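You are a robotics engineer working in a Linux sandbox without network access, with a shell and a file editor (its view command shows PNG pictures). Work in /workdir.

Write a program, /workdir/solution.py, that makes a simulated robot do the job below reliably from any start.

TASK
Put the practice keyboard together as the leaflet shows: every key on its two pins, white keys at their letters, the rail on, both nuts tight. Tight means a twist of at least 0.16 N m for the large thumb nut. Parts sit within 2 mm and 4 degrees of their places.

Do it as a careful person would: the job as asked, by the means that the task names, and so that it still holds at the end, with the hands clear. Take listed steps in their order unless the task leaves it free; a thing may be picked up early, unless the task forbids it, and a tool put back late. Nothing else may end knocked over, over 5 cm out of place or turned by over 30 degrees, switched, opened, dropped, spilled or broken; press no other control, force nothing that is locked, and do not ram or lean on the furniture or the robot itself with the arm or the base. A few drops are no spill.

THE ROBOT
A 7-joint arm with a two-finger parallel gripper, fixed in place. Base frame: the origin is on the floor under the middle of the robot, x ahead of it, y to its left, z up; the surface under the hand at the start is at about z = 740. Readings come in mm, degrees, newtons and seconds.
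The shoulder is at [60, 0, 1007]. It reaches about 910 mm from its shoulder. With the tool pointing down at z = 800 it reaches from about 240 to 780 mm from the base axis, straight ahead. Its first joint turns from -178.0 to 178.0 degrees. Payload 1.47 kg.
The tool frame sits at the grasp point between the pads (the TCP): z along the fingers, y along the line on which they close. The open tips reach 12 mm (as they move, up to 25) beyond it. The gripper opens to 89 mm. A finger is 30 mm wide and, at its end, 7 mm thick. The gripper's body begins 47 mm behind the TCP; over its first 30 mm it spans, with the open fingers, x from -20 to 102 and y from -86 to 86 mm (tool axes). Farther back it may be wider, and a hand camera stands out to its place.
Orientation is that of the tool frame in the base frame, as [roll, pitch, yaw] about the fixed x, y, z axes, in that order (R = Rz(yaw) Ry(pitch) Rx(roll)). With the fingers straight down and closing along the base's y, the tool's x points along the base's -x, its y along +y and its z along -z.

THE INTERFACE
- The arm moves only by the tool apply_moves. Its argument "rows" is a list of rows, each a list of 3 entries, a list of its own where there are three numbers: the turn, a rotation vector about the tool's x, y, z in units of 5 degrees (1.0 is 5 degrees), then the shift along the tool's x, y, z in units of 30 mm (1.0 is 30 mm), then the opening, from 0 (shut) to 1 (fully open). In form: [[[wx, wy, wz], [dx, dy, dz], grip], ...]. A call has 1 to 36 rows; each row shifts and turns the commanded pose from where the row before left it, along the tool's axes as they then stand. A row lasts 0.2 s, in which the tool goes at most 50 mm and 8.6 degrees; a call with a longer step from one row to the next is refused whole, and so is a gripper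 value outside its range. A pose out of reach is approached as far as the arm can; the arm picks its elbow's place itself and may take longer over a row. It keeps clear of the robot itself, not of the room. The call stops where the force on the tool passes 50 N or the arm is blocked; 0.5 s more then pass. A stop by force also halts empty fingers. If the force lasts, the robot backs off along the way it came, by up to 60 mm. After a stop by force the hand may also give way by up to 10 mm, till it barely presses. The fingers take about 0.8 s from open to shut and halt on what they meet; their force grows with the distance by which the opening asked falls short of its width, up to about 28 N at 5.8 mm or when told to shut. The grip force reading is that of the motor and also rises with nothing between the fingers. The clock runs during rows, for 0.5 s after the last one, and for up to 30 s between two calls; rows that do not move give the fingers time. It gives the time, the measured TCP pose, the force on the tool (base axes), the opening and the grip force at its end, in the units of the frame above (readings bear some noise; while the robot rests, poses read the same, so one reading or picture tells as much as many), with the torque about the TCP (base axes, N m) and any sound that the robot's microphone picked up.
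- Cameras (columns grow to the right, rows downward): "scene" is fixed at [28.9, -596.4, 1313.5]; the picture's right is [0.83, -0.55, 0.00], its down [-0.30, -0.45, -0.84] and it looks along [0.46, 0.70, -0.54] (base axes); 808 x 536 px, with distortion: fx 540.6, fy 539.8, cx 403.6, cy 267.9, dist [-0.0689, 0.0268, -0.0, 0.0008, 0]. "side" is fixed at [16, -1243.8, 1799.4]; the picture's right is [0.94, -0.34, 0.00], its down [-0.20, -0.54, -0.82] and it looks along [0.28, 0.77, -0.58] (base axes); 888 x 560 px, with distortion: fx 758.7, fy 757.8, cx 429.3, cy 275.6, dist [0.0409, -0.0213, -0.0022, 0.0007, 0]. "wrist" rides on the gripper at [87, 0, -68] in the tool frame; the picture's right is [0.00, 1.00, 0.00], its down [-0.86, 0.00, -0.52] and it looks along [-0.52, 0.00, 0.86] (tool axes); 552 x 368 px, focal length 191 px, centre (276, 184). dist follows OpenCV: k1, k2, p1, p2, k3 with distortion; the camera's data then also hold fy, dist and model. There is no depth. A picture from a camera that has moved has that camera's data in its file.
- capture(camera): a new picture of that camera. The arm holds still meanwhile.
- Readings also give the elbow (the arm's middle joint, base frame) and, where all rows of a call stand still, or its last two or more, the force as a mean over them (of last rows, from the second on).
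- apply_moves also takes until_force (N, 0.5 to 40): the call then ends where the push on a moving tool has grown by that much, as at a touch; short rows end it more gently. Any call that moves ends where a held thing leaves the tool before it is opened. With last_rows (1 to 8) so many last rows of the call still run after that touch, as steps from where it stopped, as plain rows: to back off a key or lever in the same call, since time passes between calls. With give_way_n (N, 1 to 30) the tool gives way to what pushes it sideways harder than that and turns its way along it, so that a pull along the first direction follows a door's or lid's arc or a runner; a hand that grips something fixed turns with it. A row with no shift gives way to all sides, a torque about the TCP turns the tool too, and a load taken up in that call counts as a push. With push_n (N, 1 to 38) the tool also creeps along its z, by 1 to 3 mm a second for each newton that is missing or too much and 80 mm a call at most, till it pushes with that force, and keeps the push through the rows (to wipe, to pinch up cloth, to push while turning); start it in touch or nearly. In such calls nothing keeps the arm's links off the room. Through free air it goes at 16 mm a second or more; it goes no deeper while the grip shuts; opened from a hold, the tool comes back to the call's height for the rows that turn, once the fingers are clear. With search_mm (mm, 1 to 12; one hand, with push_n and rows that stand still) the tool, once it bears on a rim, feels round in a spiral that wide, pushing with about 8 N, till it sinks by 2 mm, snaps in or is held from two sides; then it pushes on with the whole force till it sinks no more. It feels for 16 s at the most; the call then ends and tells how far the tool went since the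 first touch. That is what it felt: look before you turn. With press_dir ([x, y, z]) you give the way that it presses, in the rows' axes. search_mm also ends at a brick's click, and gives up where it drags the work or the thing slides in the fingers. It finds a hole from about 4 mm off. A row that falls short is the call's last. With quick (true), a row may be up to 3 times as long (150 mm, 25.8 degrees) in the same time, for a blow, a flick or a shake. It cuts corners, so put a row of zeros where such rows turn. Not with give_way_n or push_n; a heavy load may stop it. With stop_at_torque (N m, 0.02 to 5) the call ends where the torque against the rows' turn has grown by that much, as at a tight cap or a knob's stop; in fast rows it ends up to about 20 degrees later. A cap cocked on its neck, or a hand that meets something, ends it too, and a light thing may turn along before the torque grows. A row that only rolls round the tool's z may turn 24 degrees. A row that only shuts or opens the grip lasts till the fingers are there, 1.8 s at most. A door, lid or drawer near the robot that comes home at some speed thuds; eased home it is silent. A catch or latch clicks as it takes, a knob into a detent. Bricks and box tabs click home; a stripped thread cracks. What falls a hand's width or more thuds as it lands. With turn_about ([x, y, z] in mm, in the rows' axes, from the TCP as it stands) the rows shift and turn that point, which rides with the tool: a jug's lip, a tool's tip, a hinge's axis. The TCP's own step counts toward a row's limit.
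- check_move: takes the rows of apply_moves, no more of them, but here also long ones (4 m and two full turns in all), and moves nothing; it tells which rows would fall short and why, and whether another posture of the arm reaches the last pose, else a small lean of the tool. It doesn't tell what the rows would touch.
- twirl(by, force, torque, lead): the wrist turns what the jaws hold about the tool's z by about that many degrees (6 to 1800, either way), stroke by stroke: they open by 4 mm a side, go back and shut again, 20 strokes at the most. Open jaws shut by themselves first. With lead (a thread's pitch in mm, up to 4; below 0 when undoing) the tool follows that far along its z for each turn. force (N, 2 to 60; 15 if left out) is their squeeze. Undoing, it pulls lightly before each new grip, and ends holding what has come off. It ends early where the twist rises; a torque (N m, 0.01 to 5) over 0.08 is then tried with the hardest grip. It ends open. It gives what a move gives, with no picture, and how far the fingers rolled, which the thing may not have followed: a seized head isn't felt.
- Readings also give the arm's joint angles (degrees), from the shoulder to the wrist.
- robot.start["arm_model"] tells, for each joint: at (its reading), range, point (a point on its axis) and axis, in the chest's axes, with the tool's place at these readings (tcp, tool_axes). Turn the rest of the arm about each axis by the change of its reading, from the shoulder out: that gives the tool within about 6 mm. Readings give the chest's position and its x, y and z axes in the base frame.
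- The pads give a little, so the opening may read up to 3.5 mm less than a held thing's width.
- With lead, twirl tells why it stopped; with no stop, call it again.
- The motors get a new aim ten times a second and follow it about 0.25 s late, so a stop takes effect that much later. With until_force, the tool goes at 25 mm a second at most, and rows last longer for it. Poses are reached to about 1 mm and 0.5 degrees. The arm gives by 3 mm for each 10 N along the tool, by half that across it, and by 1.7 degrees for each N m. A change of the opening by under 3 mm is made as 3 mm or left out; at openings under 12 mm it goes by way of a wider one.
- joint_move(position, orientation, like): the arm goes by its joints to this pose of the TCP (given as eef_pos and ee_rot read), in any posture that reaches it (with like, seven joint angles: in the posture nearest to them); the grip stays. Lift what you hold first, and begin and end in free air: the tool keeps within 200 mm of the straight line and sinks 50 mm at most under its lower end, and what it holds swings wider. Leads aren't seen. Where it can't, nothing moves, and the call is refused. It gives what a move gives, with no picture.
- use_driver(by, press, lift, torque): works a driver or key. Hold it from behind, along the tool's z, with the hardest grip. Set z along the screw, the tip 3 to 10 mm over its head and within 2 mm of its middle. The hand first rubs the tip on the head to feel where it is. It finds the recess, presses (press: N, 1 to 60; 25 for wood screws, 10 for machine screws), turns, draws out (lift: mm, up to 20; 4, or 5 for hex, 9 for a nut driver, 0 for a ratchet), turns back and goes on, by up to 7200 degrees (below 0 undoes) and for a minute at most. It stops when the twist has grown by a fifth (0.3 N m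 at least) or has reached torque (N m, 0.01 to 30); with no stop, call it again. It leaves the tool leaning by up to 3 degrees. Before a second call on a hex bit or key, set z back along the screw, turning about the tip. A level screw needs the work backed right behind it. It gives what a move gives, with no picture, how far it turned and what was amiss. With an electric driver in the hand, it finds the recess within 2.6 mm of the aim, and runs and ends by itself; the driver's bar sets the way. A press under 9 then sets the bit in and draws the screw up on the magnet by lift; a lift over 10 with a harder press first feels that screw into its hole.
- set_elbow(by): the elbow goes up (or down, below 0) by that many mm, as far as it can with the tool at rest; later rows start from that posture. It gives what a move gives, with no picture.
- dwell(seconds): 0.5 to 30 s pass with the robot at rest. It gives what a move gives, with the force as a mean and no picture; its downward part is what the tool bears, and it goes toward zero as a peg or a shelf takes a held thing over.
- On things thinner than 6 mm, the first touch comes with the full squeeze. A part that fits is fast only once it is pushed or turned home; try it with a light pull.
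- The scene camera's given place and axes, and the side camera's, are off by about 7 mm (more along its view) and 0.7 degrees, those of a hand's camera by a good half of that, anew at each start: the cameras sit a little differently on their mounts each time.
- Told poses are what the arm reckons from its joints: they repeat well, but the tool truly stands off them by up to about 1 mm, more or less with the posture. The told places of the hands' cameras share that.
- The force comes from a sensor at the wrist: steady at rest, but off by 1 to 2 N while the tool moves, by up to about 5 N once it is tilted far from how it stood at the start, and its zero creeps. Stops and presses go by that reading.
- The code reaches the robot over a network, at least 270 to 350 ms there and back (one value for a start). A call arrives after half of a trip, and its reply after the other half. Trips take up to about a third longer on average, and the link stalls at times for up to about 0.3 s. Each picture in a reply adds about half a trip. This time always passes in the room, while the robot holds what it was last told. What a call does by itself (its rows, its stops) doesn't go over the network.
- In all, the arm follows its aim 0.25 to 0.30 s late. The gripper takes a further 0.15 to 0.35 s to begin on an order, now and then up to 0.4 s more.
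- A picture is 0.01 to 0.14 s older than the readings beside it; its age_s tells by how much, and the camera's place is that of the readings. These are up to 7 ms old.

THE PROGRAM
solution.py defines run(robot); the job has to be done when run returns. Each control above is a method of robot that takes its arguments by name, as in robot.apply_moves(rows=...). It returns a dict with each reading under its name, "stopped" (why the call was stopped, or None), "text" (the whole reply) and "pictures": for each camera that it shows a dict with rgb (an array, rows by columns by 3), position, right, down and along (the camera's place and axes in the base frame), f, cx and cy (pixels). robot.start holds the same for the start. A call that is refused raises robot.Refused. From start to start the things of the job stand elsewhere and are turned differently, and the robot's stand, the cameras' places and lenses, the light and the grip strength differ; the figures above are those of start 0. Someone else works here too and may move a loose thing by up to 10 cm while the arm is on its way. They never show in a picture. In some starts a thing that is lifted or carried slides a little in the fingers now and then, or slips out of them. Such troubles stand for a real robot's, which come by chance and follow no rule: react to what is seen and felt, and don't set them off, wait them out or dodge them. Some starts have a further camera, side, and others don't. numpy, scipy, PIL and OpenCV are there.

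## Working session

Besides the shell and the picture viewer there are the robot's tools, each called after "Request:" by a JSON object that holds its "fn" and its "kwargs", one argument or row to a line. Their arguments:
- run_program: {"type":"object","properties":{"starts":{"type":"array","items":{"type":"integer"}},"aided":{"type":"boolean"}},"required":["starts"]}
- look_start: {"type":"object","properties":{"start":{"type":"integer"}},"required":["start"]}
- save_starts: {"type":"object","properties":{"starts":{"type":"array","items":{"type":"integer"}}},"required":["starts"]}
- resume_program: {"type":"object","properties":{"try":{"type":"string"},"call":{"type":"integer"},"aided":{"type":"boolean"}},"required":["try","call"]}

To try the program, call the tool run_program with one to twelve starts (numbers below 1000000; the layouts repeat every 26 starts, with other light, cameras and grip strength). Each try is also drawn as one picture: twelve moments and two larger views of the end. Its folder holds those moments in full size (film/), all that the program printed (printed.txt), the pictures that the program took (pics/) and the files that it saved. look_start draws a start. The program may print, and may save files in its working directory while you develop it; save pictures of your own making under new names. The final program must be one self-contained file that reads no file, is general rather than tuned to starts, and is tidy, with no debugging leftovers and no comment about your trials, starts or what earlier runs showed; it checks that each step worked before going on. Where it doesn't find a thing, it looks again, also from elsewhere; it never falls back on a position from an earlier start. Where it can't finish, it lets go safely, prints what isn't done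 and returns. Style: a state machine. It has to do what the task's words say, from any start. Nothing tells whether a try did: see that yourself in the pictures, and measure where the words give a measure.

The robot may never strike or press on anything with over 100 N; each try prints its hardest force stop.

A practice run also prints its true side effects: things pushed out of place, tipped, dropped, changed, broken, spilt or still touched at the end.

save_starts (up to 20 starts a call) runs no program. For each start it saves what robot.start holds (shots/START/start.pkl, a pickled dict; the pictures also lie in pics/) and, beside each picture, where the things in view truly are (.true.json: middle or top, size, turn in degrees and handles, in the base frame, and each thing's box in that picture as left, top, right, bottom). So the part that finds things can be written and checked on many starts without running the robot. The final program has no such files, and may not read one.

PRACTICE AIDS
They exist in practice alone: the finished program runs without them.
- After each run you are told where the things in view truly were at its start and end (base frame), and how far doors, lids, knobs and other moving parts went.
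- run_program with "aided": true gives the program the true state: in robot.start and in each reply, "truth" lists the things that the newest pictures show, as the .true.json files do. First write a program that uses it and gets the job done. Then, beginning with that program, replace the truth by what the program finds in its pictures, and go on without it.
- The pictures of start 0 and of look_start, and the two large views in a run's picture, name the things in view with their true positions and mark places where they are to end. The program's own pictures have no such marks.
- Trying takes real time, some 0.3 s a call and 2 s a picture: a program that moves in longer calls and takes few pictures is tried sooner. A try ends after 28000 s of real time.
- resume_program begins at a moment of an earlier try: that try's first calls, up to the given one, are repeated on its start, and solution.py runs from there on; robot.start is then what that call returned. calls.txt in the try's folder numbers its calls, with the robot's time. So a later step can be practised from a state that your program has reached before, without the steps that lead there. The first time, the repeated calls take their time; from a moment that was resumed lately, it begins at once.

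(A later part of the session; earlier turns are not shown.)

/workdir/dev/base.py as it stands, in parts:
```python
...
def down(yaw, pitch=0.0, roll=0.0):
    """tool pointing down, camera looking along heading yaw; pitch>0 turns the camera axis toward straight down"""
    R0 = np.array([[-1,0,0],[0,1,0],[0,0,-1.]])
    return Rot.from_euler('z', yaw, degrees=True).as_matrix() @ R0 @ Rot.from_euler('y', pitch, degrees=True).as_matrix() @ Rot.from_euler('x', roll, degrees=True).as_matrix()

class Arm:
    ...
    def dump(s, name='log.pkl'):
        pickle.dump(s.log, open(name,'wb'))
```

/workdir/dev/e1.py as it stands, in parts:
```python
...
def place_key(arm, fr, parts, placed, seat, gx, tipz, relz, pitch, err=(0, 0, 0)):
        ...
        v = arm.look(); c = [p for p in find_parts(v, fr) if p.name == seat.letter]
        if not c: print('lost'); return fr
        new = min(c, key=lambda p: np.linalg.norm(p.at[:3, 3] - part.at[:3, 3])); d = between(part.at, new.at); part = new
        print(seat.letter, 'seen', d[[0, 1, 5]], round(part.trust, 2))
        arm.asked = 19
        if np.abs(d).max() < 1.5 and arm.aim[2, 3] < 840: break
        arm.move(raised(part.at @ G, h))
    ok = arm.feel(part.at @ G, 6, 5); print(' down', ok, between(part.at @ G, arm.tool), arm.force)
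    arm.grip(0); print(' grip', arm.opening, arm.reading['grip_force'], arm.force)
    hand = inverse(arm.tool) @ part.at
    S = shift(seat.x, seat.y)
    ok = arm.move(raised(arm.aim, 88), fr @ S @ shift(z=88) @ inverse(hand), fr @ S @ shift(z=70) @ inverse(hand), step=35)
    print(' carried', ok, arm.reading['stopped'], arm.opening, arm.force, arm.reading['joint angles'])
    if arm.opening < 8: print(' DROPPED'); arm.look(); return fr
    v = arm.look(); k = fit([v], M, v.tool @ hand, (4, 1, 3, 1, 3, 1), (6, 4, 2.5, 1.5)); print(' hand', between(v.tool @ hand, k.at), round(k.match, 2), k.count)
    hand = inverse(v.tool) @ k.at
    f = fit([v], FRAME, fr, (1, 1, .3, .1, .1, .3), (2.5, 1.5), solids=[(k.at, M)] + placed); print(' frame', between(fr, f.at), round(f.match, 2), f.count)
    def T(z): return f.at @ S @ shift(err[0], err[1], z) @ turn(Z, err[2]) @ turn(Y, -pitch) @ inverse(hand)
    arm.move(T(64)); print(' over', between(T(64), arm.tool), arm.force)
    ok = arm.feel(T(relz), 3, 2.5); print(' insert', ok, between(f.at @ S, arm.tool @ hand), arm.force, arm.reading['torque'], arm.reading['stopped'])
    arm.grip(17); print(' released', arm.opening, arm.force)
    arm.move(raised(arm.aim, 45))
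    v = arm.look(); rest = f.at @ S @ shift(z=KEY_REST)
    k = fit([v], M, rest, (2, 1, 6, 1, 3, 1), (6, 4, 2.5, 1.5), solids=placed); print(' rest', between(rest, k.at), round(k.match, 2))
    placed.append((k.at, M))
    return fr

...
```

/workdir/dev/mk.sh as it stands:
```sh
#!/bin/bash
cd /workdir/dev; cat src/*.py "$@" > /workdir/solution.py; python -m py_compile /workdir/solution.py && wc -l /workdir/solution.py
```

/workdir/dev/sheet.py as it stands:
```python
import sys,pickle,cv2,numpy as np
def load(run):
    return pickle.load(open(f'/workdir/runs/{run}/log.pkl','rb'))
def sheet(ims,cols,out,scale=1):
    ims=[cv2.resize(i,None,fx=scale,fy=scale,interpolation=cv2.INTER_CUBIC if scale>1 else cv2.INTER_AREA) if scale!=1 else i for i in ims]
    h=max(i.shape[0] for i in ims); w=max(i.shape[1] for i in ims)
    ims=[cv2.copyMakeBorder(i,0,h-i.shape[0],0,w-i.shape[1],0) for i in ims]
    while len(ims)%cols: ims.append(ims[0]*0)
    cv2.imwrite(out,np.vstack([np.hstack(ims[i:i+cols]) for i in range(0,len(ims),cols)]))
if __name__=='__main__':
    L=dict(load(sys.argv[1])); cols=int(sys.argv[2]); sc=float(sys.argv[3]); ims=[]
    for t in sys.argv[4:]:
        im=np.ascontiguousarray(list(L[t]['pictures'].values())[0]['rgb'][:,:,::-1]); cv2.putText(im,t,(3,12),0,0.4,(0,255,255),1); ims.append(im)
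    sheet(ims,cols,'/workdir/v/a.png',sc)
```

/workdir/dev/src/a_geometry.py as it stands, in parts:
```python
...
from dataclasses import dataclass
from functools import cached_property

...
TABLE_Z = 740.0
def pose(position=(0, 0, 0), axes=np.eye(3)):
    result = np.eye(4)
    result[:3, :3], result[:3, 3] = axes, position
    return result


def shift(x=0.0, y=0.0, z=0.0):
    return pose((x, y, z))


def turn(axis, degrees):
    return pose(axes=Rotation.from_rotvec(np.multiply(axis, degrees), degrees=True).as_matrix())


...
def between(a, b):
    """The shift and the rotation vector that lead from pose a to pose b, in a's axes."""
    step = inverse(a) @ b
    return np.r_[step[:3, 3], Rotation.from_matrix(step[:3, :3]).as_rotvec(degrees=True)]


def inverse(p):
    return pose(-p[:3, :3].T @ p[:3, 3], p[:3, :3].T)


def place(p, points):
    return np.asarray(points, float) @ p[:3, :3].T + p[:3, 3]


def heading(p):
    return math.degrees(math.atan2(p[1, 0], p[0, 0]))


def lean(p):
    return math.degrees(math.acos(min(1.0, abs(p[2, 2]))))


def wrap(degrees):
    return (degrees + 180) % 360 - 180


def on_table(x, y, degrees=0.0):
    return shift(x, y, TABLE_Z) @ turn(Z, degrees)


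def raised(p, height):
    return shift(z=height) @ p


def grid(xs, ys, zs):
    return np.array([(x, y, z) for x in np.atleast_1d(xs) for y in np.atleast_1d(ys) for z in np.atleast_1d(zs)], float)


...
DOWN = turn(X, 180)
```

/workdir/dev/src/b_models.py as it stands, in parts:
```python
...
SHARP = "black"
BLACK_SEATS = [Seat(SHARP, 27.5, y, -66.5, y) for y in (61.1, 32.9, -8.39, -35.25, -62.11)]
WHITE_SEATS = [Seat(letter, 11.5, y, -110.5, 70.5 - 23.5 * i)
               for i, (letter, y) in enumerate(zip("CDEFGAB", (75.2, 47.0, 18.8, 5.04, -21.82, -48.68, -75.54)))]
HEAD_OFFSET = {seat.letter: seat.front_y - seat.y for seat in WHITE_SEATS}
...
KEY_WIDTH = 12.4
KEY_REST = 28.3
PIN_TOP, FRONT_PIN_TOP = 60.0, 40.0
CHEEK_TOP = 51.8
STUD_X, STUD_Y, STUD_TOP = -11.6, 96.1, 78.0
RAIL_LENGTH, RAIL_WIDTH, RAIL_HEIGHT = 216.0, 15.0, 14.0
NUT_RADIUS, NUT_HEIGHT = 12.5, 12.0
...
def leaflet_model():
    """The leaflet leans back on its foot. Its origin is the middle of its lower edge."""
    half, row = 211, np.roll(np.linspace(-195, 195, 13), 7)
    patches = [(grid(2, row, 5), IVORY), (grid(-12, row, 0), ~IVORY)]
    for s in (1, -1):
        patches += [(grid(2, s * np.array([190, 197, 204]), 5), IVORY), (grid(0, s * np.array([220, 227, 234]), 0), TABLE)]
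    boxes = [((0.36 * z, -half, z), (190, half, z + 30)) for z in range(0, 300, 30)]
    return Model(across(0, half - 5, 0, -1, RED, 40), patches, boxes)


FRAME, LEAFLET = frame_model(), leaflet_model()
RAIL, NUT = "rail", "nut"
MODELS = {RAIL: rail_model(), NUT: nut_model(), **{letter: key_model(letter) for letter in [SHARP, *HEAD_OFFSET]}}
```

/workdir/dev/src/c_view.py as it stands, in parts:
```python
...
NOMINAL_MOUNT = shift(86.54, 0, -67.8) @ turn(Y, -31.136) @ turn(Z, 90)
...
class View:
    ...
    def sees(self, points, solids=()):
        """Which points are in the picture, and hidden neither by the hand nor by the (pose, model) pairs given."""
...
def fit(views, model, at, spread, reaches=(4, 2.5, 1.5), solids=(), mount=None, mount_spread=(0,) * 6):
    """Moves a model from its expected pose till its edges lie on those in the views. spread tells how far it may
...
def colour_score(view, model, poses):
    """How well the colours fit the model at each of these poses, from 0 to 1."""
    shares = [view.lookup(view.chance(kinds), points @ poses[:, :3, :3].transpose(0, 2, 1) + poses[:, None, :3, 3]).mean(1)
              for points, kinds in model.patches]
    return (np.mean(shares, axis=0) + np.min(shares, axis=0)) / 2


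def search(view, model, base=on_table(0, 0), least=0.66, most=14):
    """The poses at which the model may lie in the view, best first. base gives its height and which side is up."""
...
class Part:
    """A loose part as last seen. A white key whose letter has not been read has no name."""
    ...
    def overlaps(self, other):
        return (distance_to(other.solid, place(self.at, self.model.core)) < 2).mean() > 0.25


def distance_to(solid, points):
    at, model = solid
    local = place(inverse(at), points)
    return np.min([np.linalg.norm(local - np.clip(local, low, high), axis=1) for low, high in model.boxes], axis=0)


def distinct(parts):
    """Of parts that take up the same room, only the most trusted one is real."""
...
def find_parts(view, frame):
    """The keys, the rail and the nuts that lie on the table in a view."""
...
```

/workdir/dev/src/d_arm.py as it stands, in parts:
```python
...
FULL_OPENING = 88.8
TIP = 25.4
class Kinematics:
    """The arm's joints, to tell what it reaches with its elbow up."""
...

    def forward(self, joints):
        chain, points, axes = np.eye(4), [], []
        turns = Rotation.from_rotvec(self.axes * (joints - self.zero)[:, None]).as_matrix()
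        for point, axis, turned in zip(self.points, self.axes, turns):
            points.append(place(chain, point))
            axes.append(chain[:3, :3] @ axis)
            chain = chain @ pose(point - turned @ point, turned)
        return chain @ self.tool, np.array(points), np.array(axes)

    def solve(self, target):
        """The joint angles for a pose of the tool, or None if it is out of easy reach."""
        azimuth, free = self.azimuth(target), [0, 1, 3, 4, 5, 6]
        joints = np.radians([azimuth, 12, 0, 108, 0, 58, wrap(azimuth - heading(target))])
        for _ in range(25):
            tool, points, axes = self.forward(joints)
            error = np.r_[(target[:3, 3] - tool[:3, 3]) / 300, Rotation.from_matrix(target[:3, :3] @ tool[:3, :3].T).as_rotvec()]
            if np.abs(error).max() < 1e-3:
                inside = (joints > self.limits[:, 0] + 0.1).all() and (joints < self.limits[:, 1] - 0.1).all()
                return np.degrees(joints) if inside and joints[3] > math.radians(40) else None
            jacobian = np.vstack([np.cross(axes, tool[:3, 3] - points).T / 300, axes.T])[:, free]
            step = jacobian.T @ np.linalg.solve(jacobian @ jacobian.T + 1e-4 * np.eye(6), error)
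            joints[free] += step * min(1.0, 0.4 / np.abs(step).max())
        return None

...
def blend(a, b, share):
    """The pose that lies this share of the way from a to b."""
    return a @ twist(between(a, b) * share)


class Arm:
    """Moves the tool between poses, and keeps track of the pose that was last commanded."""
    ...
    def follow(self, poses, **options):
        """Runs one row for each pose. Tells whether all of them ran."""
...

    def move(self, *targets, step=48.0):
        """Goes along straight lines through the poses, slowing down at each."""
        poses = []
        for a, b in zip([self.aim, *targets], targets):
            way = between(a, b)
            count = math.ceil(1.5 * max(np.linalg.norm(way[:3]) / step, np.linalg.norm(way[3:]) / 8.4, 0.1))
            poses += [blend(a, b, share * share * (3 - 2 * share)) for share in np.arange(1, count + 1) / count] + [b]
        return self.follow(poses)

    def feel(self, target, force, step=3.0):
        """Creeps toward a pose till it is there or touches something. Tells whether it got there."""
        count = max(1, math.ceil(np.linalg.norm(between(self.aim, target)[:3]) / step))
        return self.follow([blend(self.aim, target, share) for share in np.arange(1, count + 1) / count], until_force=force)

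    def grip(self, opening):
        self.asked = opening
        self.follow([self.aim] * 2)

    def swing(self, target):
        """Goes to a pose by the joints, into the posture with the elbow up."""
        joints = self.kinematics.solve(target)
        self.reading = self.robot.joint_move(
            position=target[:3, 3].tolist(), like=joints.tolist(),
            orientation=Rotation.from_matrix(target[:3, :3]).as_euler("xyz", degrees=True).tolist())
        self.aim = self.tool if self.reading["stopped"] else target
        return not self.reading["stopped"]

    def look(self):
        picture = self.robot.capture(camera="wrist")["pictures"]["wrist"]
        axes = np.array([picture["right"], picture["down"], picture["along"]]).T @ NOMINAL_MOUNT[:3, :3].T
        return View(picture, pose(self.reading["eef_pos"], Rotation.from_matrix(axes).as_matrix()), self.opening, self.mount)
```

View /workdir/v/a.png

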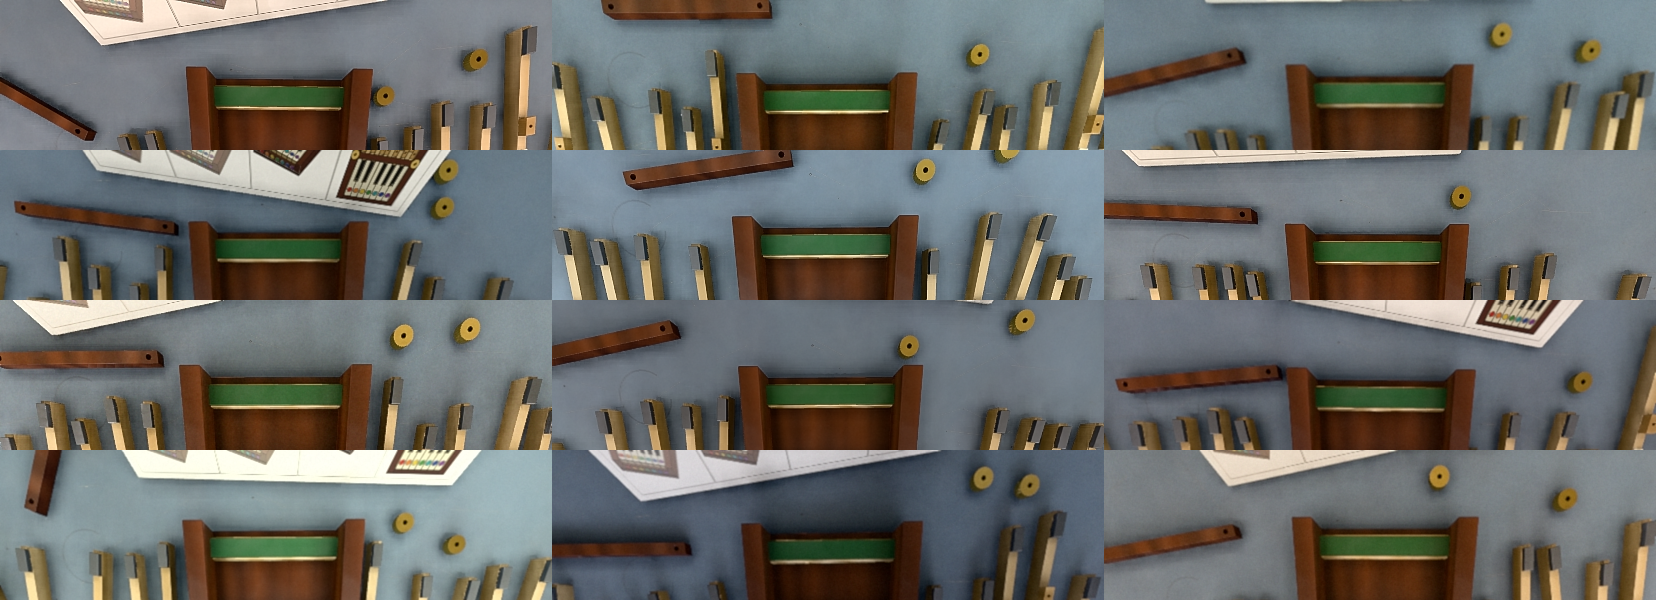

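```bash
cd /workdir/dev && python - <<'E'
p='src/b_models.py'; s=open(p).read()
s=s.replace("boxes = [((0.36 * z, -half, z), (190, half, z + 30)) for z in range(0, 300, 30)]","boxes = [((0.36 * z, -half - 6, z), (190, half + 6, z + 30)) for z in range(0, 300, 30)]")
open(p,'w').write(s)

p='src/d_arm.py'; s=open(p).read()
a=s.index("    def move(self, *targets"); b=s.index("    def look(self)")
s=s[:a]+'''    def move(self, *targets, step=48.0):
        """Goes along straight lines through the poses, slowing down at each."""
        poses = []
        for a, b in zip([self.aim, *targets], targets):
            way = between(a, b)
            count = math.ceil(1.5 * max(np.linalg.norm(way[:3]) / step, np.linalg.norm(way[3:]) / 8.4, 0.1))
            poses += [blend(a, b, share * share * (3 - 2 * share)) for share in np.arange(1, count + 1) / count] + [b]
        return self.follow(poses)

    def feel(self, target, force, step=3.0):
        """Creeps toward a pose till it is there or touches something. Tells whether it got there."""
        count = max(1, math.ceil(np.linalg.norm(between(self.aim, target)[:3]) / step))
        return self.follow([blend(self.aim, target, share) for share in np.arange(1, count + 1) / count], until_force=force)

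    def rise(self, height):
        """Goes straight up till the TCP is at least this high over the table."""
        return self.aim[2, 3] >= TABLE_Z + height or self.move(raised(self.aim, TABLE_Z + height - self.aim[2, 3]), step=25)

    def grip(self, opening):
        """Sets the opening, and waits till the fingers are there or press on something."""
        self.asked = opening
        for _ in range(3):
            self.follow([self.aim] * 2)
            if abs(self.opening - opening) < 2 or (self.opening > opening and self.reading["grip_force"] > 15):
                break

    def swing(self, target, keep_posture=False):
        """Goes to a pose by the joints, which also sets the commanded pose exactly. The elbow ends up, or stays."""
        joints = self.reading["joint angles"] if keep_posture else self.kinematics.solve(target).tolist()
        self.reading = self.robot.joint_move(
            position=target[:3, 3].tolist(), like=joints,
            orientation=Rotation.from_matrix(target[:3, :3]).as_euler("xyz", degrees=True).tolist())
        self.aim = self.tool if self.reading["stopped"] else target
        return not self.reading["stopped"]

'''+s[b:]
s=s.replace('''    def forward(self, joints):''','''    def wrist(self, at):
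        """About how far the last joint is turned at this pose of the tool."""
        return wrap(self.azimuth(at) - heading(at))

    def halfway(self, a, b):
        """The pose between two others that lies on the way round which the wrist can go."""
        swept = self.azimuth(b) - self.azimuth(a) - self.wrist(b) + self.wrist(a)
        level = pose(b[:3, 3], (turn(Z, -swept) @ b)[:3, :3])
        middle = blend(a, level, 0.5)
        return pose(middle[:3, 3], (turn(Z, swept / 2) @ middle)[:3, :3])

    def forward(self, joints):''')
s=s.replace("""        azimuth, free = self.azimuth(target), [0, 1, 3, 4, 5, 6]
        joints = np.radians([azimuth, 12, 0, 108, 0, 58, wrap(azimuth - heading(target))])""","""        joints, free = np.radians([self.azimuth(target), 12, 0, 108, 0, 58, self.wrist(target)]), [0, 1, 3, 4, 5, 6]""")
open(p,'w').write(s)
E
cat > src/e_plan.py <<'E'


# ---------------------------------------------------------------------------------------------- planning

HOVER = 72.0
TRAVEL = 135.0
CARRY = 90.0


def box_points(box, spacing):
    return grid(*(np.linspace(low, high, 1 + math.ceil((high - low) / spacing)) for low, high in zip(*box)))


@lru_cache
def hand_points(opening):
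    """Points all over the fingers, the gripper's body, the camera and the wrist, in the tool's axes."""
    inner = opening / 2
    finger = np.vstack([box_points(((-15, inner, TIP - 12), (15, inner + 7, TIP)), 7),
                        box_points(((-12, inner, TIP - 36), (12, inner + 14, TIP - 12)), 8),
                        box_points(((-15, inner, TIP - 56), (15, inner + 21, TIP - 38)), 15),
                        box_points(((-15, inner, -47), (15, inner + 34, TIP - 58)), 18)])
    body = [box_points(((-20, -55, -77), (40, 55, -47)), 25), box_points(((40, -45, -100), (104, 45, -47)), 25),
            box_points(((-50, -55, -230), (50, 55, -77)), 30)]
    return np.vstack([finger, finger * (1, -1, 1), *body])


def clearance(points, solids):
    """The least distance from the points to the table and to the solids."""
    return min([points[:, 2].min() - TABLE_Z] + [distance_to(solid, points).min() for solid in solids])


@dataclass(eq=False)
class Step:
    """One part to be put on. Its poses are given in the frame: where it ends, and where the fingers let go of it.
    The fingers take it at grip_x along it, with their tips grip_z over its underside. It slides on from the height top."""
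    name: str
    rest: np.ndarray
    release: np.ndarray
    top: float
    grip_x: float
    grip_z: float

    @property
    def model(self):
        return MODELS[self.name]

    @property
    def title(self):
        return self.name if self.name in (RAIL, NUT) else f"{self.name} key"


def leaflet_steps():
    """The black keys, the white keys from C to B, the rail and the nuts."""
    steps = []
    for seat in BLACK_SEATS + WHITE_SEATS:
        if seat.letter == SHARP:
            height, dip, grip_x, grip_z = 31.0, 0.0, 3.0, 15.0
        else:
            height, dip, grip_x, grip_z = (42.0, 2.0, -2.0, 19.0) if seat.letter in "EF" else (37.5, 1.2, -2.0, 19.0)
        steps.append(Step(seat.letter, shift(seat.x, seat.y, KEY_REST), shift(seat.x, seat.y, height) @ turn(Y, -dip),
                          PIN_TOP, grip_x, grip_z))
    rail = shift(STUD_X, 0, CHEEK_TOP) @ turn(Z, 90)
    steps.append(Step(RAIL, rail, raised(rail, 4), STUD_TOP, 0.0, 6.0))
    for y in (STUD_Y, -STUD_Y):
        steps.append(Step(NUT, shift(STUD_X, y, CHEEK_TOP + RAIL_HEIGHT), shift(STUD_X, y, STUD_TOP - 4), STUD_TOP, 0.0, 3.0))
    return steps


@dataclass(eq=False)
class Grasp:
    """The tool's pose on a part. With a direct grasp the part can be put on; with others it can only be set down."""
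    part: Part
    hold: np.ndarray
    width: float
    direct: bool

    @property
    def tool(self):
        return self.part.at @ self.hold

    @property
    def opening(self):
        return self.width + 7


def possible_grasps(part, step):
    """The direct grasps first, then ever more slanted and off-centre ones."""
    def hold(x, z, spin, pitch=0, roll=0):
        return turn(Z, spin) @ shift(x, 0, z) @ DOWN @ turn(Y, pitch) @ turn(X, roll) @ shift(z=-TIP)

    width = {RAIL: RAIL_WIDTH, NUT: 2 * NUT_RADIUS}.get(part.name, KEY_WIDTH)
    spins = range(0, 360, 15 if part.name == NUT else 180)
    yield [Grasp(part, hold(step.grip_x, step.grip_z, spin), width, True)
           for spin in (spins if part.name in (RAIL, NUT) else [0])]
    offsets = [0] if part.name == NUT else [0, -30, 30, -60, 60]
    for pitch, roll in ((0, 0), (10, 0), (20, 0), (30, 0), (30, 12), (30, 20)):
        height = 3 + 15 * math.sin(math.radians(pitch)) + (width / 2 + 10) * math.sin(math.radians(roll))
        for x in offsets:
            yield [Grasp(part, hold(x, height, spin, p, r), width, False)
                   for spin in spins for p in {pitch, -pitch} for r in {roll, -roll}]


class Bench:
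    """What is known of the things on the table, and the ways between them."""

    def __init__(self, kinematics):
        self.kinematics = kinematics
        self.frame, self.leaflet, self.parts, self.done = None, None, [], []

    @property
    def keyboard(self):
        return [(self.frame, FRAME)] + [(self.frame @ step.rest, step.model) for step in self.done]

    @property
    def furniture(self):
        return [] if self.leaflet is None else [(self.leaflet, LEAFLET)]

    def solids(self, but=None):
        return self.keyboard + [part.solid for part in self.parts if part is not but]

    def has_room(self, tool, grasp):
        """Whether the hand can come down to this pose from above."""
        points = [place(raised(tool, height), hand_points(grasp.opening)) for height in (0, 12, 30, HOVER)]
        return (clearance(np.vstack(points) + Z * 1e3, []) > 0
                and min(distance_to(solid, np.vstack(points)).min() for solid in self.solids(but=grasp.part)) > 1.5
                and points[0][:, 2].min() > TABLE_Z + 1.5
                and all(distance_to(solid, np.vstack(points)).min() > 10 for solid in self.furniture)
                and self.kinematics.reaches(tool, raised(tool, HOVER), raised(tool, CARRY)))

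    def plan_grasp(self, parts, step):
        """The best grasp on any of these parts, or None."""
        for choices in zip(*(possible_grasps(part, step) for part in parts)):
            choices = sorted(sum(choices, []), key=lambda grasp: abs(self.kinematics.wrist(grasp.tool))
                             + np.linalg.norm(grasp.tool[:3, 3] - self.frame[:3, 3]))
            for grasp in choices:
                if self.has_room(grasp.tool, grasp):
                    return grasp
        return None

    def free_spot(self, grasp, step):
        """A clear place beside the frame where a held part can be set down and then taken with a direct grasp."""
        part, side = grasp.part, np.sign(between(self.frame, grasp.part.at)[1])
        outline = np.vstack([box_points(box, 10) for box in part.model.boxes])
        for x, y in [(x, s * y) for x in (20, 70, -30) for s in (side, -side) for y in range(170, 420, 10)]:
            for spin in (0, 180):
                spot = Part(part.name, self.frame @ shift(x, y) @ turn(Z, spin))
                solids = self.solids(but=part) + self.furniture
                if min(distance_to(solid, place(spot.at, outline)).min() for solid in solids) > 18 \
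                        and self.has_room(spot.at @ grasp.hold, grasp) \
                        and any(self.has_room(spot.at @ direct.hold, grasp) for direct in next(possible_grasps(spot, step))):
                    return spot.at
        return None

    def route(self, start, end, opening, load=np.zeros((0, 3))):
        """The poses on the way between two poses over the table: straight if that is clear of the leaflet, else
        round its front. load: points of what is carried, in the tool's axes."""
        def in_front(at, x):
            local = between(self.frame, at)
            return pose(place(self.frame, (min(local[0], x), *local[1:3])), at[:3, :3])

        points = np.vstack([hand_points(round(opening)), load])
        best = None
        for x in (np.inf, 100, 50, 0, -50):
            a, b = in_front(start, x), in_front(end, x)
            way = [a, self.kinematics.halfway(a, b), b, end] if abs(self.kinematics.wrist(a) - self.kinematics.wrist(b)) > 100 else [a, b, end]
            passed = [blend(p, q, share) for p, q in zip([start] + way, way) for share in np.linspace(0, 1, 9)]
            room = min([distance_to(solid, place(at, points)).min() for solid in self.furniture for at in passed] + [99])
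            if best is None or room > best[0] + 1:
                best = room, [q for p, q in zip([start] + way, way) if np.abs(between(p, q)).max() > 0.01]
            if room > 20:
                break
        return best[1]

    def note(self, view):
        """Takes in what a view shows. Parts that should show clearly in it but don't are forgotten."""
        found = find_parts(view, self.frame)
        kept = []
        for part in self.parts:
            core = place(part.at, part.model.core)
            twins = [new for new in found if new.overlaps(part)]
            if twins:
                for new in twins:
                    if new.name is None and part.name in HEAD_OFFSET:
                        new.name = part.name
                if all(new.trust < part.trust - 0.25 and np.abs(between(new.at, part.at)).max() < 15 for new in twins):
                    kept.append(part)
            elif view.sees(core, self.keyboard).mean() < 0.7 or colour_score(view, part.model, part.at[None])[0] > 0.55:
                kept.append(part)
        self.parts = distinct(kept + found)
E
sed -i 's/from functools import cached_property/from enum import Enum, auto\nfrom functools import cached_property, lru_cache/' src/a_geometry.py
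cat > src/f_job.py <<'E'


# --------------------------------------------------------------------------------------------------- job

class State(Enum):
    FIND_FRAME = auto()
    CALIBRATE = auto()
    SURVEY = auto()
    CHOOSE = auto()
    APPROACH = auto()
    PICK = auto()
    SET_DOWN = auto()
    CARRY = auto()
    PUT_ON = auto()
    CHECK = auto()
    TIGHTEN = auto()
    RETREAT = auto()
    END = auto()


class Job:
    def __init__(self, robot):
        self.robot, self.arm = robot, Arm(robot)
        self.bench = Bench(self.arm.kinematics)
        self.todo, self.grasp, self.surveys, self.tries = leaflet_steps(), None, 0, 0

    @property
    def step(self):
        return self.todo[0]

    def run(self):
        state = State.FIND_FRAME
        while state is not State.END:
            log(f"{self.arm.reading['clock']:.0f} {state.name}", self.todo[0].name if self.todo else "")
            state = getattr(self, state.name.lower())()

    def travel(self, target):
        """Takes the empty hand to a pose over the table."""
        arm = self.arm
        arm.rise(TRAVEL)
        over = raised(target, max(0.0, TABLE_Z + TRAVEL - target[2, 3]))
        return arm.move(*self.bench.route(arm.aim, over, arm.asked), target) and arm.swing(target)

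    def view_pose(self, x, y, height, pitch):
        at = self.bench.frame @ shift(x, y, height) @ DOWN @ turn(Y, pitch)
        inward = (self.arm.kinematics.shoulder - at[:3, 3]) * (1, 1, 0)
        for _ in range(20):
            if self.arm.kinematics.reaches(at):
                break
            at = shift(*(0.025 * inward)) @ at
        return at

    def find_frame(self):
        arm, kinematics = self.arm, self.arm.kinematics
        start = kinematics.azimuth(arm.tool)
        for azimuth in (start, 0, 40, -40, 80, -80):
            arm.swing(on_table(*kinematics.shoulder[:2], azimuth) @ shift(380, 0, 340) @ DOWN @ turn(Y, 28))
            for guess in search(arm.look(), FRAME, most=1):
                self.bench.frame = guess
                arm.move(self.view_pose(0, 0, 220, 20))
                view = arm.look()
                fits = [fit([view], FRAME, at, (8, 8, 6, 0.5, 0.5, 4), (8, 5, 3, 1.5)) for at in search(view, FRAME, most=3)]
                best = max(fits, key=lambda found: found.match, default=None)
                if best and best.match > 0.6:
                    self.bench.frame = on_table(*best.at[:2, 3], heading(best.at))
                    return State.CALIBRATE
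        return State.RETREAT

    def calibrate(self):
        arm, views = self.arm, []
        for x, y, spin in ((-20, 20, 90), (30, 0, 0), (-20, -20, -90), (-40, 0, 0)):
            arm.move(self.bench.frame @ shift(x, y, 130) @ turn(Z, spin) @ DOWN)
            views.append(arm.look())
        found = fit(views, FRAME, self.bench.frame, (8, 8, 0, 0.1, 0.1, 2), (12, 9, 6, 4, 2.5, 1.5, 1.5),
                    mount=NOMINAL_MOUNT, mount_spread=(5, 5, 5, 0.7, 0.7, 0.7))
        log("  cal", round(found.match, 2), between(NOMINAL_MOUNT, found.mount), found.at[:3, 3], heading(found.at))
        arm.mount, self.bench.frame = found.mount, found.at
        return State.SURVEY

    def survey(self):
        arm, bench = self.arm, self.bench
        if self.surveys >= 6:
            return State.RETREAT
        arm.asked = FULL_OPENING
        height, pitch = ((270, 26), (340, 32), (230, 15))[self.surveys % 3]
        for y in (0, 200, 430, -200, -430):
            self.travel(self.view_pose(0, y, height + 40 * (y == 0), pitch))
            view = arm.look()
            if bench.leaflet is None:
                fits = [fit([view], LEAFLET, at, (6, 0, 0, 0, 0, 2), (6, 3, 1.5)) for at in search(view, LEAFLET, most=3, least=0.8)]
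                bench.leaflet = next((found.at for found in fits if found.match > 0.8 and found.count > 15), None)
            bench.note(view)
        self.surveys += 1
        log("  leaflet", None if bench.leaflet is None else between(bench.frame, bench.leaflet)[[0, 1, 5]].round())
        log("  ", *[f"{p.name}{between(bench.frame, p.at)[[0, 1, 5]].round().astype(int).tolist()}{p.trust:.1f}" for p in bench.parts])
        return State.CHOOSE

    def choose(self):
        if not self.todo:
            return State.RETREAT
        self.tries += 1
        if self.tries > 8:
            return State.RETREAT
        self.grasp = self.bench.plan_grasp([part for part in self.bench.parts if part.name == self.step.name], self.step)
        if self.grasp:
            log("  grasp", self.grasp.direct, between(DOWN, self.grasp.hold), between(self.bench.frame, self.grasp.part.at)[[0, 1, 5]])
        return State.APPROACH if self.grasp else State.SURVEY

    def track(self, view, part):
        """Measures a part again near where it was. Tells whether it is still there."""
        found = fit([view], part.model, part.at, (4, 4, 0, 0, 0, 3 * (part.name != NUT)), (8, 5, 3, 1.5), self.bench.solids(but=part))
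        score = colour_score(view, part.model, found.at[None])[0]
        log("  track", between(part.at, found.at)[[0, 1, 5]], round(found.match, 2), found.count, round(score, 2))
        if found.match < 0.6 or score < 0.6:
            return False
        part.at = found.at
        return True

    def approach(self):
        arm, bench, grasp = self.arm, self.bench, self.grasp
        arm.asked = grasp.opening + 12
        self.travel(raised(grasp.tool, HOVER))
        view = arm.look()
        if self.track(view, grasp.part):
            return State.PICK
        return self.look_around()

    def look_around(self):
        arm, bench = self.arm, self.bench
        x, y = between(bench.frame, arm.aim)[:2]
        arm.asked = FULL_OPENING if arm.aim[2, 3] > TABLE_Z + 100 else arm.asked
        arm.rise(TRAVEL)
        arm.asked = FULL_OPENING
        self.travel(self.view_pose(min(x, 60) - 20, y, 260, 24))
        bench.note(arm.look())
        return State.CHOOSE

    def pick(self):
        arm, grasp = self.arm, self.grasp
        arm.asked = grasp.opening
        arm.move(raised(grasp.tool, 35))
        arm.swing(raised(grasp.tool, 33), keep_posture=True)
        reached = arm.feel(grasp.tool, 6, 5)
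        log("  down", reached, between(grasp.tool, arm.tool), arm.opening)
        if not (reached and self.track(arm.look(), grasp.part)):
            return self.look_around()
        arm.grip(0)
        log("  grip", arm.opening, arm.reading["grip_force"], arm.force)
        if abs(arm.opening - grasp.width) > 3:
            arm.grip(grasp.opening)
            return self.look_around()
        centred = between(grasp.tool, arm.tool)
        grasp.hold = grasp.hold @ shift(centred[0], 0, centred[2]) @ turn(Y, centred[4])
        return State.CARRY if grasp.direct else State.SET_DOWN

    def bring(self, target):
        """Lifts the held part and takes it over the table to a pose. Tells whether it is still held."""
        arm, grasp = self.arm, self.grasp
        load = place(inverse(grasp.hold), np.vstack([box_points(box, 20) for box in grasp.part.model.boxes]))
        up = raised(arm.aim, CARRY - ((arm.aim @ inverse(grasp.hold))[2, 3] - TABLE_Z))
        over = raised(target, CARRY - (target[2, 3] - TABLE_Z)) @ grasp.hold
        arrived = arm.move(up, *self.bench.route(up, over, grasp.width, load), target @ grasp.hold, step=35)
        log("  brought", arrived, arm.reading["stopped"], arm.opening, arm.force, arm.reading["joint angles"])
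        return arrived and arm.opening > grasp.width - 4

    def set_down(self):
        arm, grasp = self.arm, self.grasp
        spot = self.bench.free_spot(grasp, self.step)
        if spot is None:
            arm.grip(grasp.opening)
            return State.RETREAT
        if not self.bring(raised(spot, 15)):
            return self.look_around()
        arm.feel(raised(spot, -3) @ grasp.hold, 3, 2)
        log("  set", between(spot, arm.tool @ inverse(grasp.hold)), arm.force)
        arm.grip(grasp.opening)
        grasp.part.at = spot
        return State.CHOOSE

    def carry(self):
        grasp, step = self.grasp, self.step
        if step.name in (RAIL, NUT):
            spin = turn(Z, heading(grasp.hold))
            grasp.part.at, grasp.hold = grasp.part.at @ spin, inverse(spin) @ grasp.hold
        if not self.bring(self.bench.frame @ raised(step.rest, step.top + 10 - step.rest[2, 3])):
            return self.look_around()
        return State.PUT_ON

    def put_on(self):
        arm, bench, grasp, step = self.arm, self.bench, self.grasp, self.step
        for attempt in range(3):
            view = arm.look()
            expected = view.tool @ inverse(grasp.hold)
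            held = fit([view], step.model, expected, (4, 0.5, 2, 0.5, 2, 0.5 * (step.name != NUT)), (8, 6, 4, 2.5, 1.5))
            log("  hand", between(expected, held.at), round(held.match, 2), held.count)
            if held.match > 0.5:
                grasp.hold = inverse(held.at) @ view.tool
            frame = fit([view], FRAME, bench.frame, (1, 1, 0.3, 0.1, 0.1, 0.3), (2.5, 1.5), [(held.at, step.model), *bench.keyboard[1:]])
            log("  frame", between(bench.frame, frame.at), round(frame.match, 2), frame.count)
            release = frame.at @ step.release
            start = raised(release, step.top + 6 - step.release[2, 3])
            arm.swing(start @ grasp.hold, keep_posture=True)
            log("  over", between(start, arm.tool @ inverse(grasp.hold)))
            reached = arm.feel(release @ grasp.hold, 6, 2.5)
            miss = between(release, arm.tool @ inverse(grasp.hold))
            log("  insert", reached, miss, arm.force, arm.reading["torque"], arm.opening)
            if reached or miss[2] < 3 or step.name == NUT:
                break
            arm.look()
            arm.move(raised(start, 4) @ grasp.hold, step=10)
        bench.parts.remove(grasp.part)
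        if step.name == NUT:
            return State.TIGHTEN
        arm.grip(grasp.width + 5)
        log("  released", arm.opening, arm.force)
        return State.CHECK

    def check(self):
        arm, bench, step = self.arm, self.bench, self.step
        arm.move(raised(arm.aim, 45), step=20)
        arm.grip(40)
        view = arm.look()
        rest = bench.frame @ step.rest
        for spread, reaches in (((0.5, 0.5, 0.5, 0.5, 0.3, 0.3), (1.5,)), ((2, 1, 6, 1, 3, 1), (6, 4, 2.5, 1.5))):
            found = fit([view], step.model, rest, spread, reaches, bench.keyboard)
            log("  rest", between(rest, found.at), round(found.match, 2), found.count)
        bench.done.append(self.todo.pop(0))
        self.tries = 0
        return State.CHOOSE

    def tighten(self):
        arm = self.arm
        for _ in range(5):
            arm.reading = self.robot.twirl(by=1800, force=15, torque=0.25, lead=1.0)
            log("  twirl", arm.reading["text"], [k for k in arm.reading])
            arm.aim, arm.asked = arm.tool, arm.opening
            if arm.reading["stopped"] or "tight" in arm.reading["text"]:
                break
        return State.CHECK

    def retreat(self):
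        self.arm.rise(200)
        for step in self.todo:
            print(f"Not done: {step.title}")
        return State.END


def run(robot):
    Job(robot).run()
E
cat > dbg.py <<'E'


# ---- development hooks
import pickle as _pk
np.set_printoptions(precision=2, suppress=True, linewidth=170)
_LOG = []
_look = Arm.look
def log(*a): print(*a)
def _dbg_look(self):
    v = _look(self)
    _LOG.append(dict(rgb=v.rgb.astype(np.uint8), f=v.focal, cx=v.centre[0] + .5, cy=v.centre[1] + .5, tool=v.tool, opening=v.opening, mount=self.mount, clock=self.reading['clock'], truth=self.reading.get('truth')))
    print(f'   [pic {len(_LOG) - 1}]')
    return v
Arm.look = _dbg_look
def run(robot):
    job = Job(robot)
    try:
        job.run()
    finally:
        _pk.dump(dict(views=_LOG, frame=job.bench.frame, leaflet=job.bench.leaflet), open('log.pkl', 'wb'))
        for _ in range(12): print('.')
E
./mk.sh dbg.py; python -c "
import pickle;d=pickle.load(open('/workdir/shots/0/start.pkl','rb'));print(d['text'][:1500])"
```

```text
1114 /workdir/solution.py
clock: 0.0
eef_pos: [408.1, 218.8, 1056.4]
ee_rot: [179.5, 0.0, 179.8]
contact_force: [0.0, 0.0, 0.0]
torque: [0.0, 0.0, 0.0]
opening: 88.8
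grip_force: 0.1
joint angles: [54.3, -14.4, -19.7, 116.3, -4.5, 77.0, -143.6]
elbow: [59.9, -30.0, 1303.1]
chest position: [-0.1, 0.1, 1007.1]
chest axes: [[1.0, -0.0002, 0.0], [0.0002, 1.0, 0.0], [0.0, 0.0, 1.0]]
```

```bash
cd /workdir/dev && cat > w5.py <<'E'
from lib import *
import json,time
LEAF={0:(223,32,9),1:(285,59,1),2:(242,14,1),5:(202,38,-8),7:(269,45,1),10:(241,101,2),15:(240,90,10),17:(262,7,-7),19:(228,0,-9),20:(211,-24,-2),21:(221,58,8),24:(241,2,10)}
def truth_parts(things):
    P=[];fr=None
    for t in things:
        n=t['name']; c=t['centre']
        if n=='key frame': fr=on_table(c[0],c[1],t['yaw']+90)
        elif 'rail' in n: P.append(Part(RAIL,on_table(c[0],c[1],t['yaw']),3))
        elif 'nut' in n: P.append(Part(NUT,on_table(c[0],c[1],0),3))
        elif n=='black key': P.append(Part(SHARP,on_table(c[0],c[1],t['yaw']+90),3))
        else: L=n.split()[1].upper(); P.append(Part(L,on_table(c[0],c[1],t['yaw']+90)@shift(9,-HEAD_OFFSET[L]*.5),3))
    return fr,P
if __name__=='__main__':
  for s in range(26):
    best=max((json.load(open(f))['things'] for f in glob.glob(f'/workdir/shots/{s}/pics/*.true.json')),key=len)
    st=pickle.load(open(f'/workdir/shots/{s}/start.pkl','rb')); B=Bench(Kinematics(st)); B.frame,B.parts=truth_parts(best)
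    if s in LEAF: l=LEAF[s]; B.leaflet=B.frame@shift(l[0],l[1])@turn(Z,l[2])
    o=[];t0=time.time()
    for step in leaflet_steps():
        g=B.plan_grasp([p for p in B.parts if p.name==step.name],step)
        if g is None: o.append(f'{step.name}:NONE'); continue
        if not g.direct:
            sp=B.free_spot(g,step); h=g.hold
            o.append(f"{step.name}:x{place(h,(0,0,TIP))[:2].round()} lean{lean(h):.0f} w{B.kinematics.wrist(g.tool):.0f}->{None if sp is None else between(B.frame,sp)[[0,1,5]].round()}")
        elif abs(B.kinematics.wrist(g.tool))>75 and step.name!=RAIL: o.append(f'{step.name}:w{B.kinematics.wrist(g.tool):.0f}')
        B.parts.remove(g.part); B.done.append(step)
    print(s,f'{time.time()-t0:.0f}s',' '.join(o))
E
python w5.py
```

```text
0 0s rail:x[60. -0.] lean10 w-16->[ 20. 170.   0.]
1 1s black:x[-30.   0.] lean0 w-35->[  20. -290.    0.] rail:x[-60.   0.] lean10 w-83->[ 20. 170.   0.] nut:x[0. 0.] lean10 w4->[  20. -170.    0.]
2 2s D:x[-60.   0.] lean10 w61->[  20. -240.    0.] rail:x[0. 0.] lean32 w-71->[ 20. 170. 180.] nut:x[0. 0.] lean10 w1->[  20. -170.    0.] nut:x[0. 0.] lean10 w-110->[  20. -170.    0.]
3 1s D:x[-30.   0.] lean10 w45->[ 20. 200. 180.] rail:x[60. -0.] lean20 w50->[ 20. 170.   0.]
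4 0s D:x[-30.   0.] lean0 w42->[  20. -250.  180.] rail:x[30. -0.] lean0 w-60->[ 20. 170.   0.]
5 4s black:x[60. -0.] lean0 w-20->[  20. -170.    0.] nut:x[0. 0.] lean20 w131->[  20. -170.    0.] nut:x[0. 0.] lean36 w102->[  20. -170.    0.]
6 1s nut:x[0. 0.] lean10 w-2->[  20. -170.    0.]
7 1s D:x[0. 0.] lean32 w79->[ 20. 210.   0.] rail:x[0. 0.] lean0 w-76->[ 20. 170.   0.] nut:w75
8 0s D:x[-30.   0.] lean0 w69->[ 20. 390.   0.]
9 1s rail:x[60. -0.] lean0 w-71->[ 20. 170.   0.] nut:x[0. 0.] lean20 w-0->[  20. -170.    0.]
10 1s black:x[-30.   0.] lean0 w-7->[  20. -280.    0.] rail:x[60. -0.] lean0 w-60->[ 20. 170.   0.] nut:x[0. 0.] lean30 w116->[  20. -170.    0.]
11 1s D:x[-30.   0.] lean10 w22->[ 20. 340.   0.] rail:x[-30.   0.] lean10 w-62->[ 20. 170.   0.] nut:x[0. 0.] lean10 w7->[  20. -170.    0.]
12 1s black:x[-30.   0.] lean0 w-43->[  20. -300.    0.] D:x[-30.   0.] lean20 w53->[ 20. 190.   0.] rail:x[60. -0.] lean0 w-70->[ 20. 170.   0.]
13 0s 
14 0s 
15 1s black:x[-60.   0.] lean10 w-44->[  20. -170.    0.] rail:x[60.  0.] lean0 w105->[ 20. 170.   0.] nut:x[0. 0.] lean10 w8->[  20. -170.    0.]
16 0s D:x[-30.   0.] lean0 w49->[ 20. 180.   0.]
17 1s D:x[0. 0.] lean32 w65->[ 20. 210. 180.] nut:w88 nut:w105
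18 0s 
19 2s nut:x[0. 0.] lean32 w159->[  20. -170.    0.]
20 0s D:w-153 rail:x[30. -0.] lean10 w42->[ 20. 170. 180.]
21 0s 
22 1s black:w-77 nut:x[0. 0.] lean10 w-2->[  20. -170.    0.] nut:x[0. 0.] lean10 w-6->[  20. -170.    0.]
23 2s black:x[-30.   0.] lean10 w-38->[  20. -290.    0.] D:x[60. -0.] lean0 w75->[ 20. 210.   0.] rail:x[0. 0.] lean32 w-81->[ 20. 170. 180.] nut:x[0. 0.] lean10 w6->[  20. -170.    0.]
24 1s D:x[-30.   0.] lean10 w32->[  20. -260.    0.] rail:x[30. -0.] lean10 w-65->[ 20. 170.   0.] nut:w162
25 0s 
```

```bash
cd /workdir/dev && python - <<'E'
p='src/e_plan.py'; s=open(p).read()
old=s[s.index("        for x, y in [(x, s * y)"):s.index("    def route(")]
new='''        solids = self.solids(but=part) + self.furniture
        for spin, x, s, y in product((0, 180), (20, 70, -30), (side, -side), range(180, 420, 10)):
            spot = Part(part.name, self.frame @ shift(x, s * y) @ turn(Z, spin))
            if min(distance_to(solid, place(spot.at, outline)).min() for solid in solids) > 20 \\
                    and self.has_room(spot.at @ grasp.hold, grasp) \\
                    and any(self.has_room(spot.at @ direct.hold, grasp) for direct in next(possible_grasps(spot, step))):
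                return spot.at
        return None

'''
s=s.replace(old,new); open(p,'w').write(s)
E
sed -i 's/from functools import cached_property, lru_cache/from functools import cached_property, lru_cache\nfrom itertools import product/' src/a_geometry.py; ./mk.sh dbg.py
```

```text
1114 /workdir/solution.py
```

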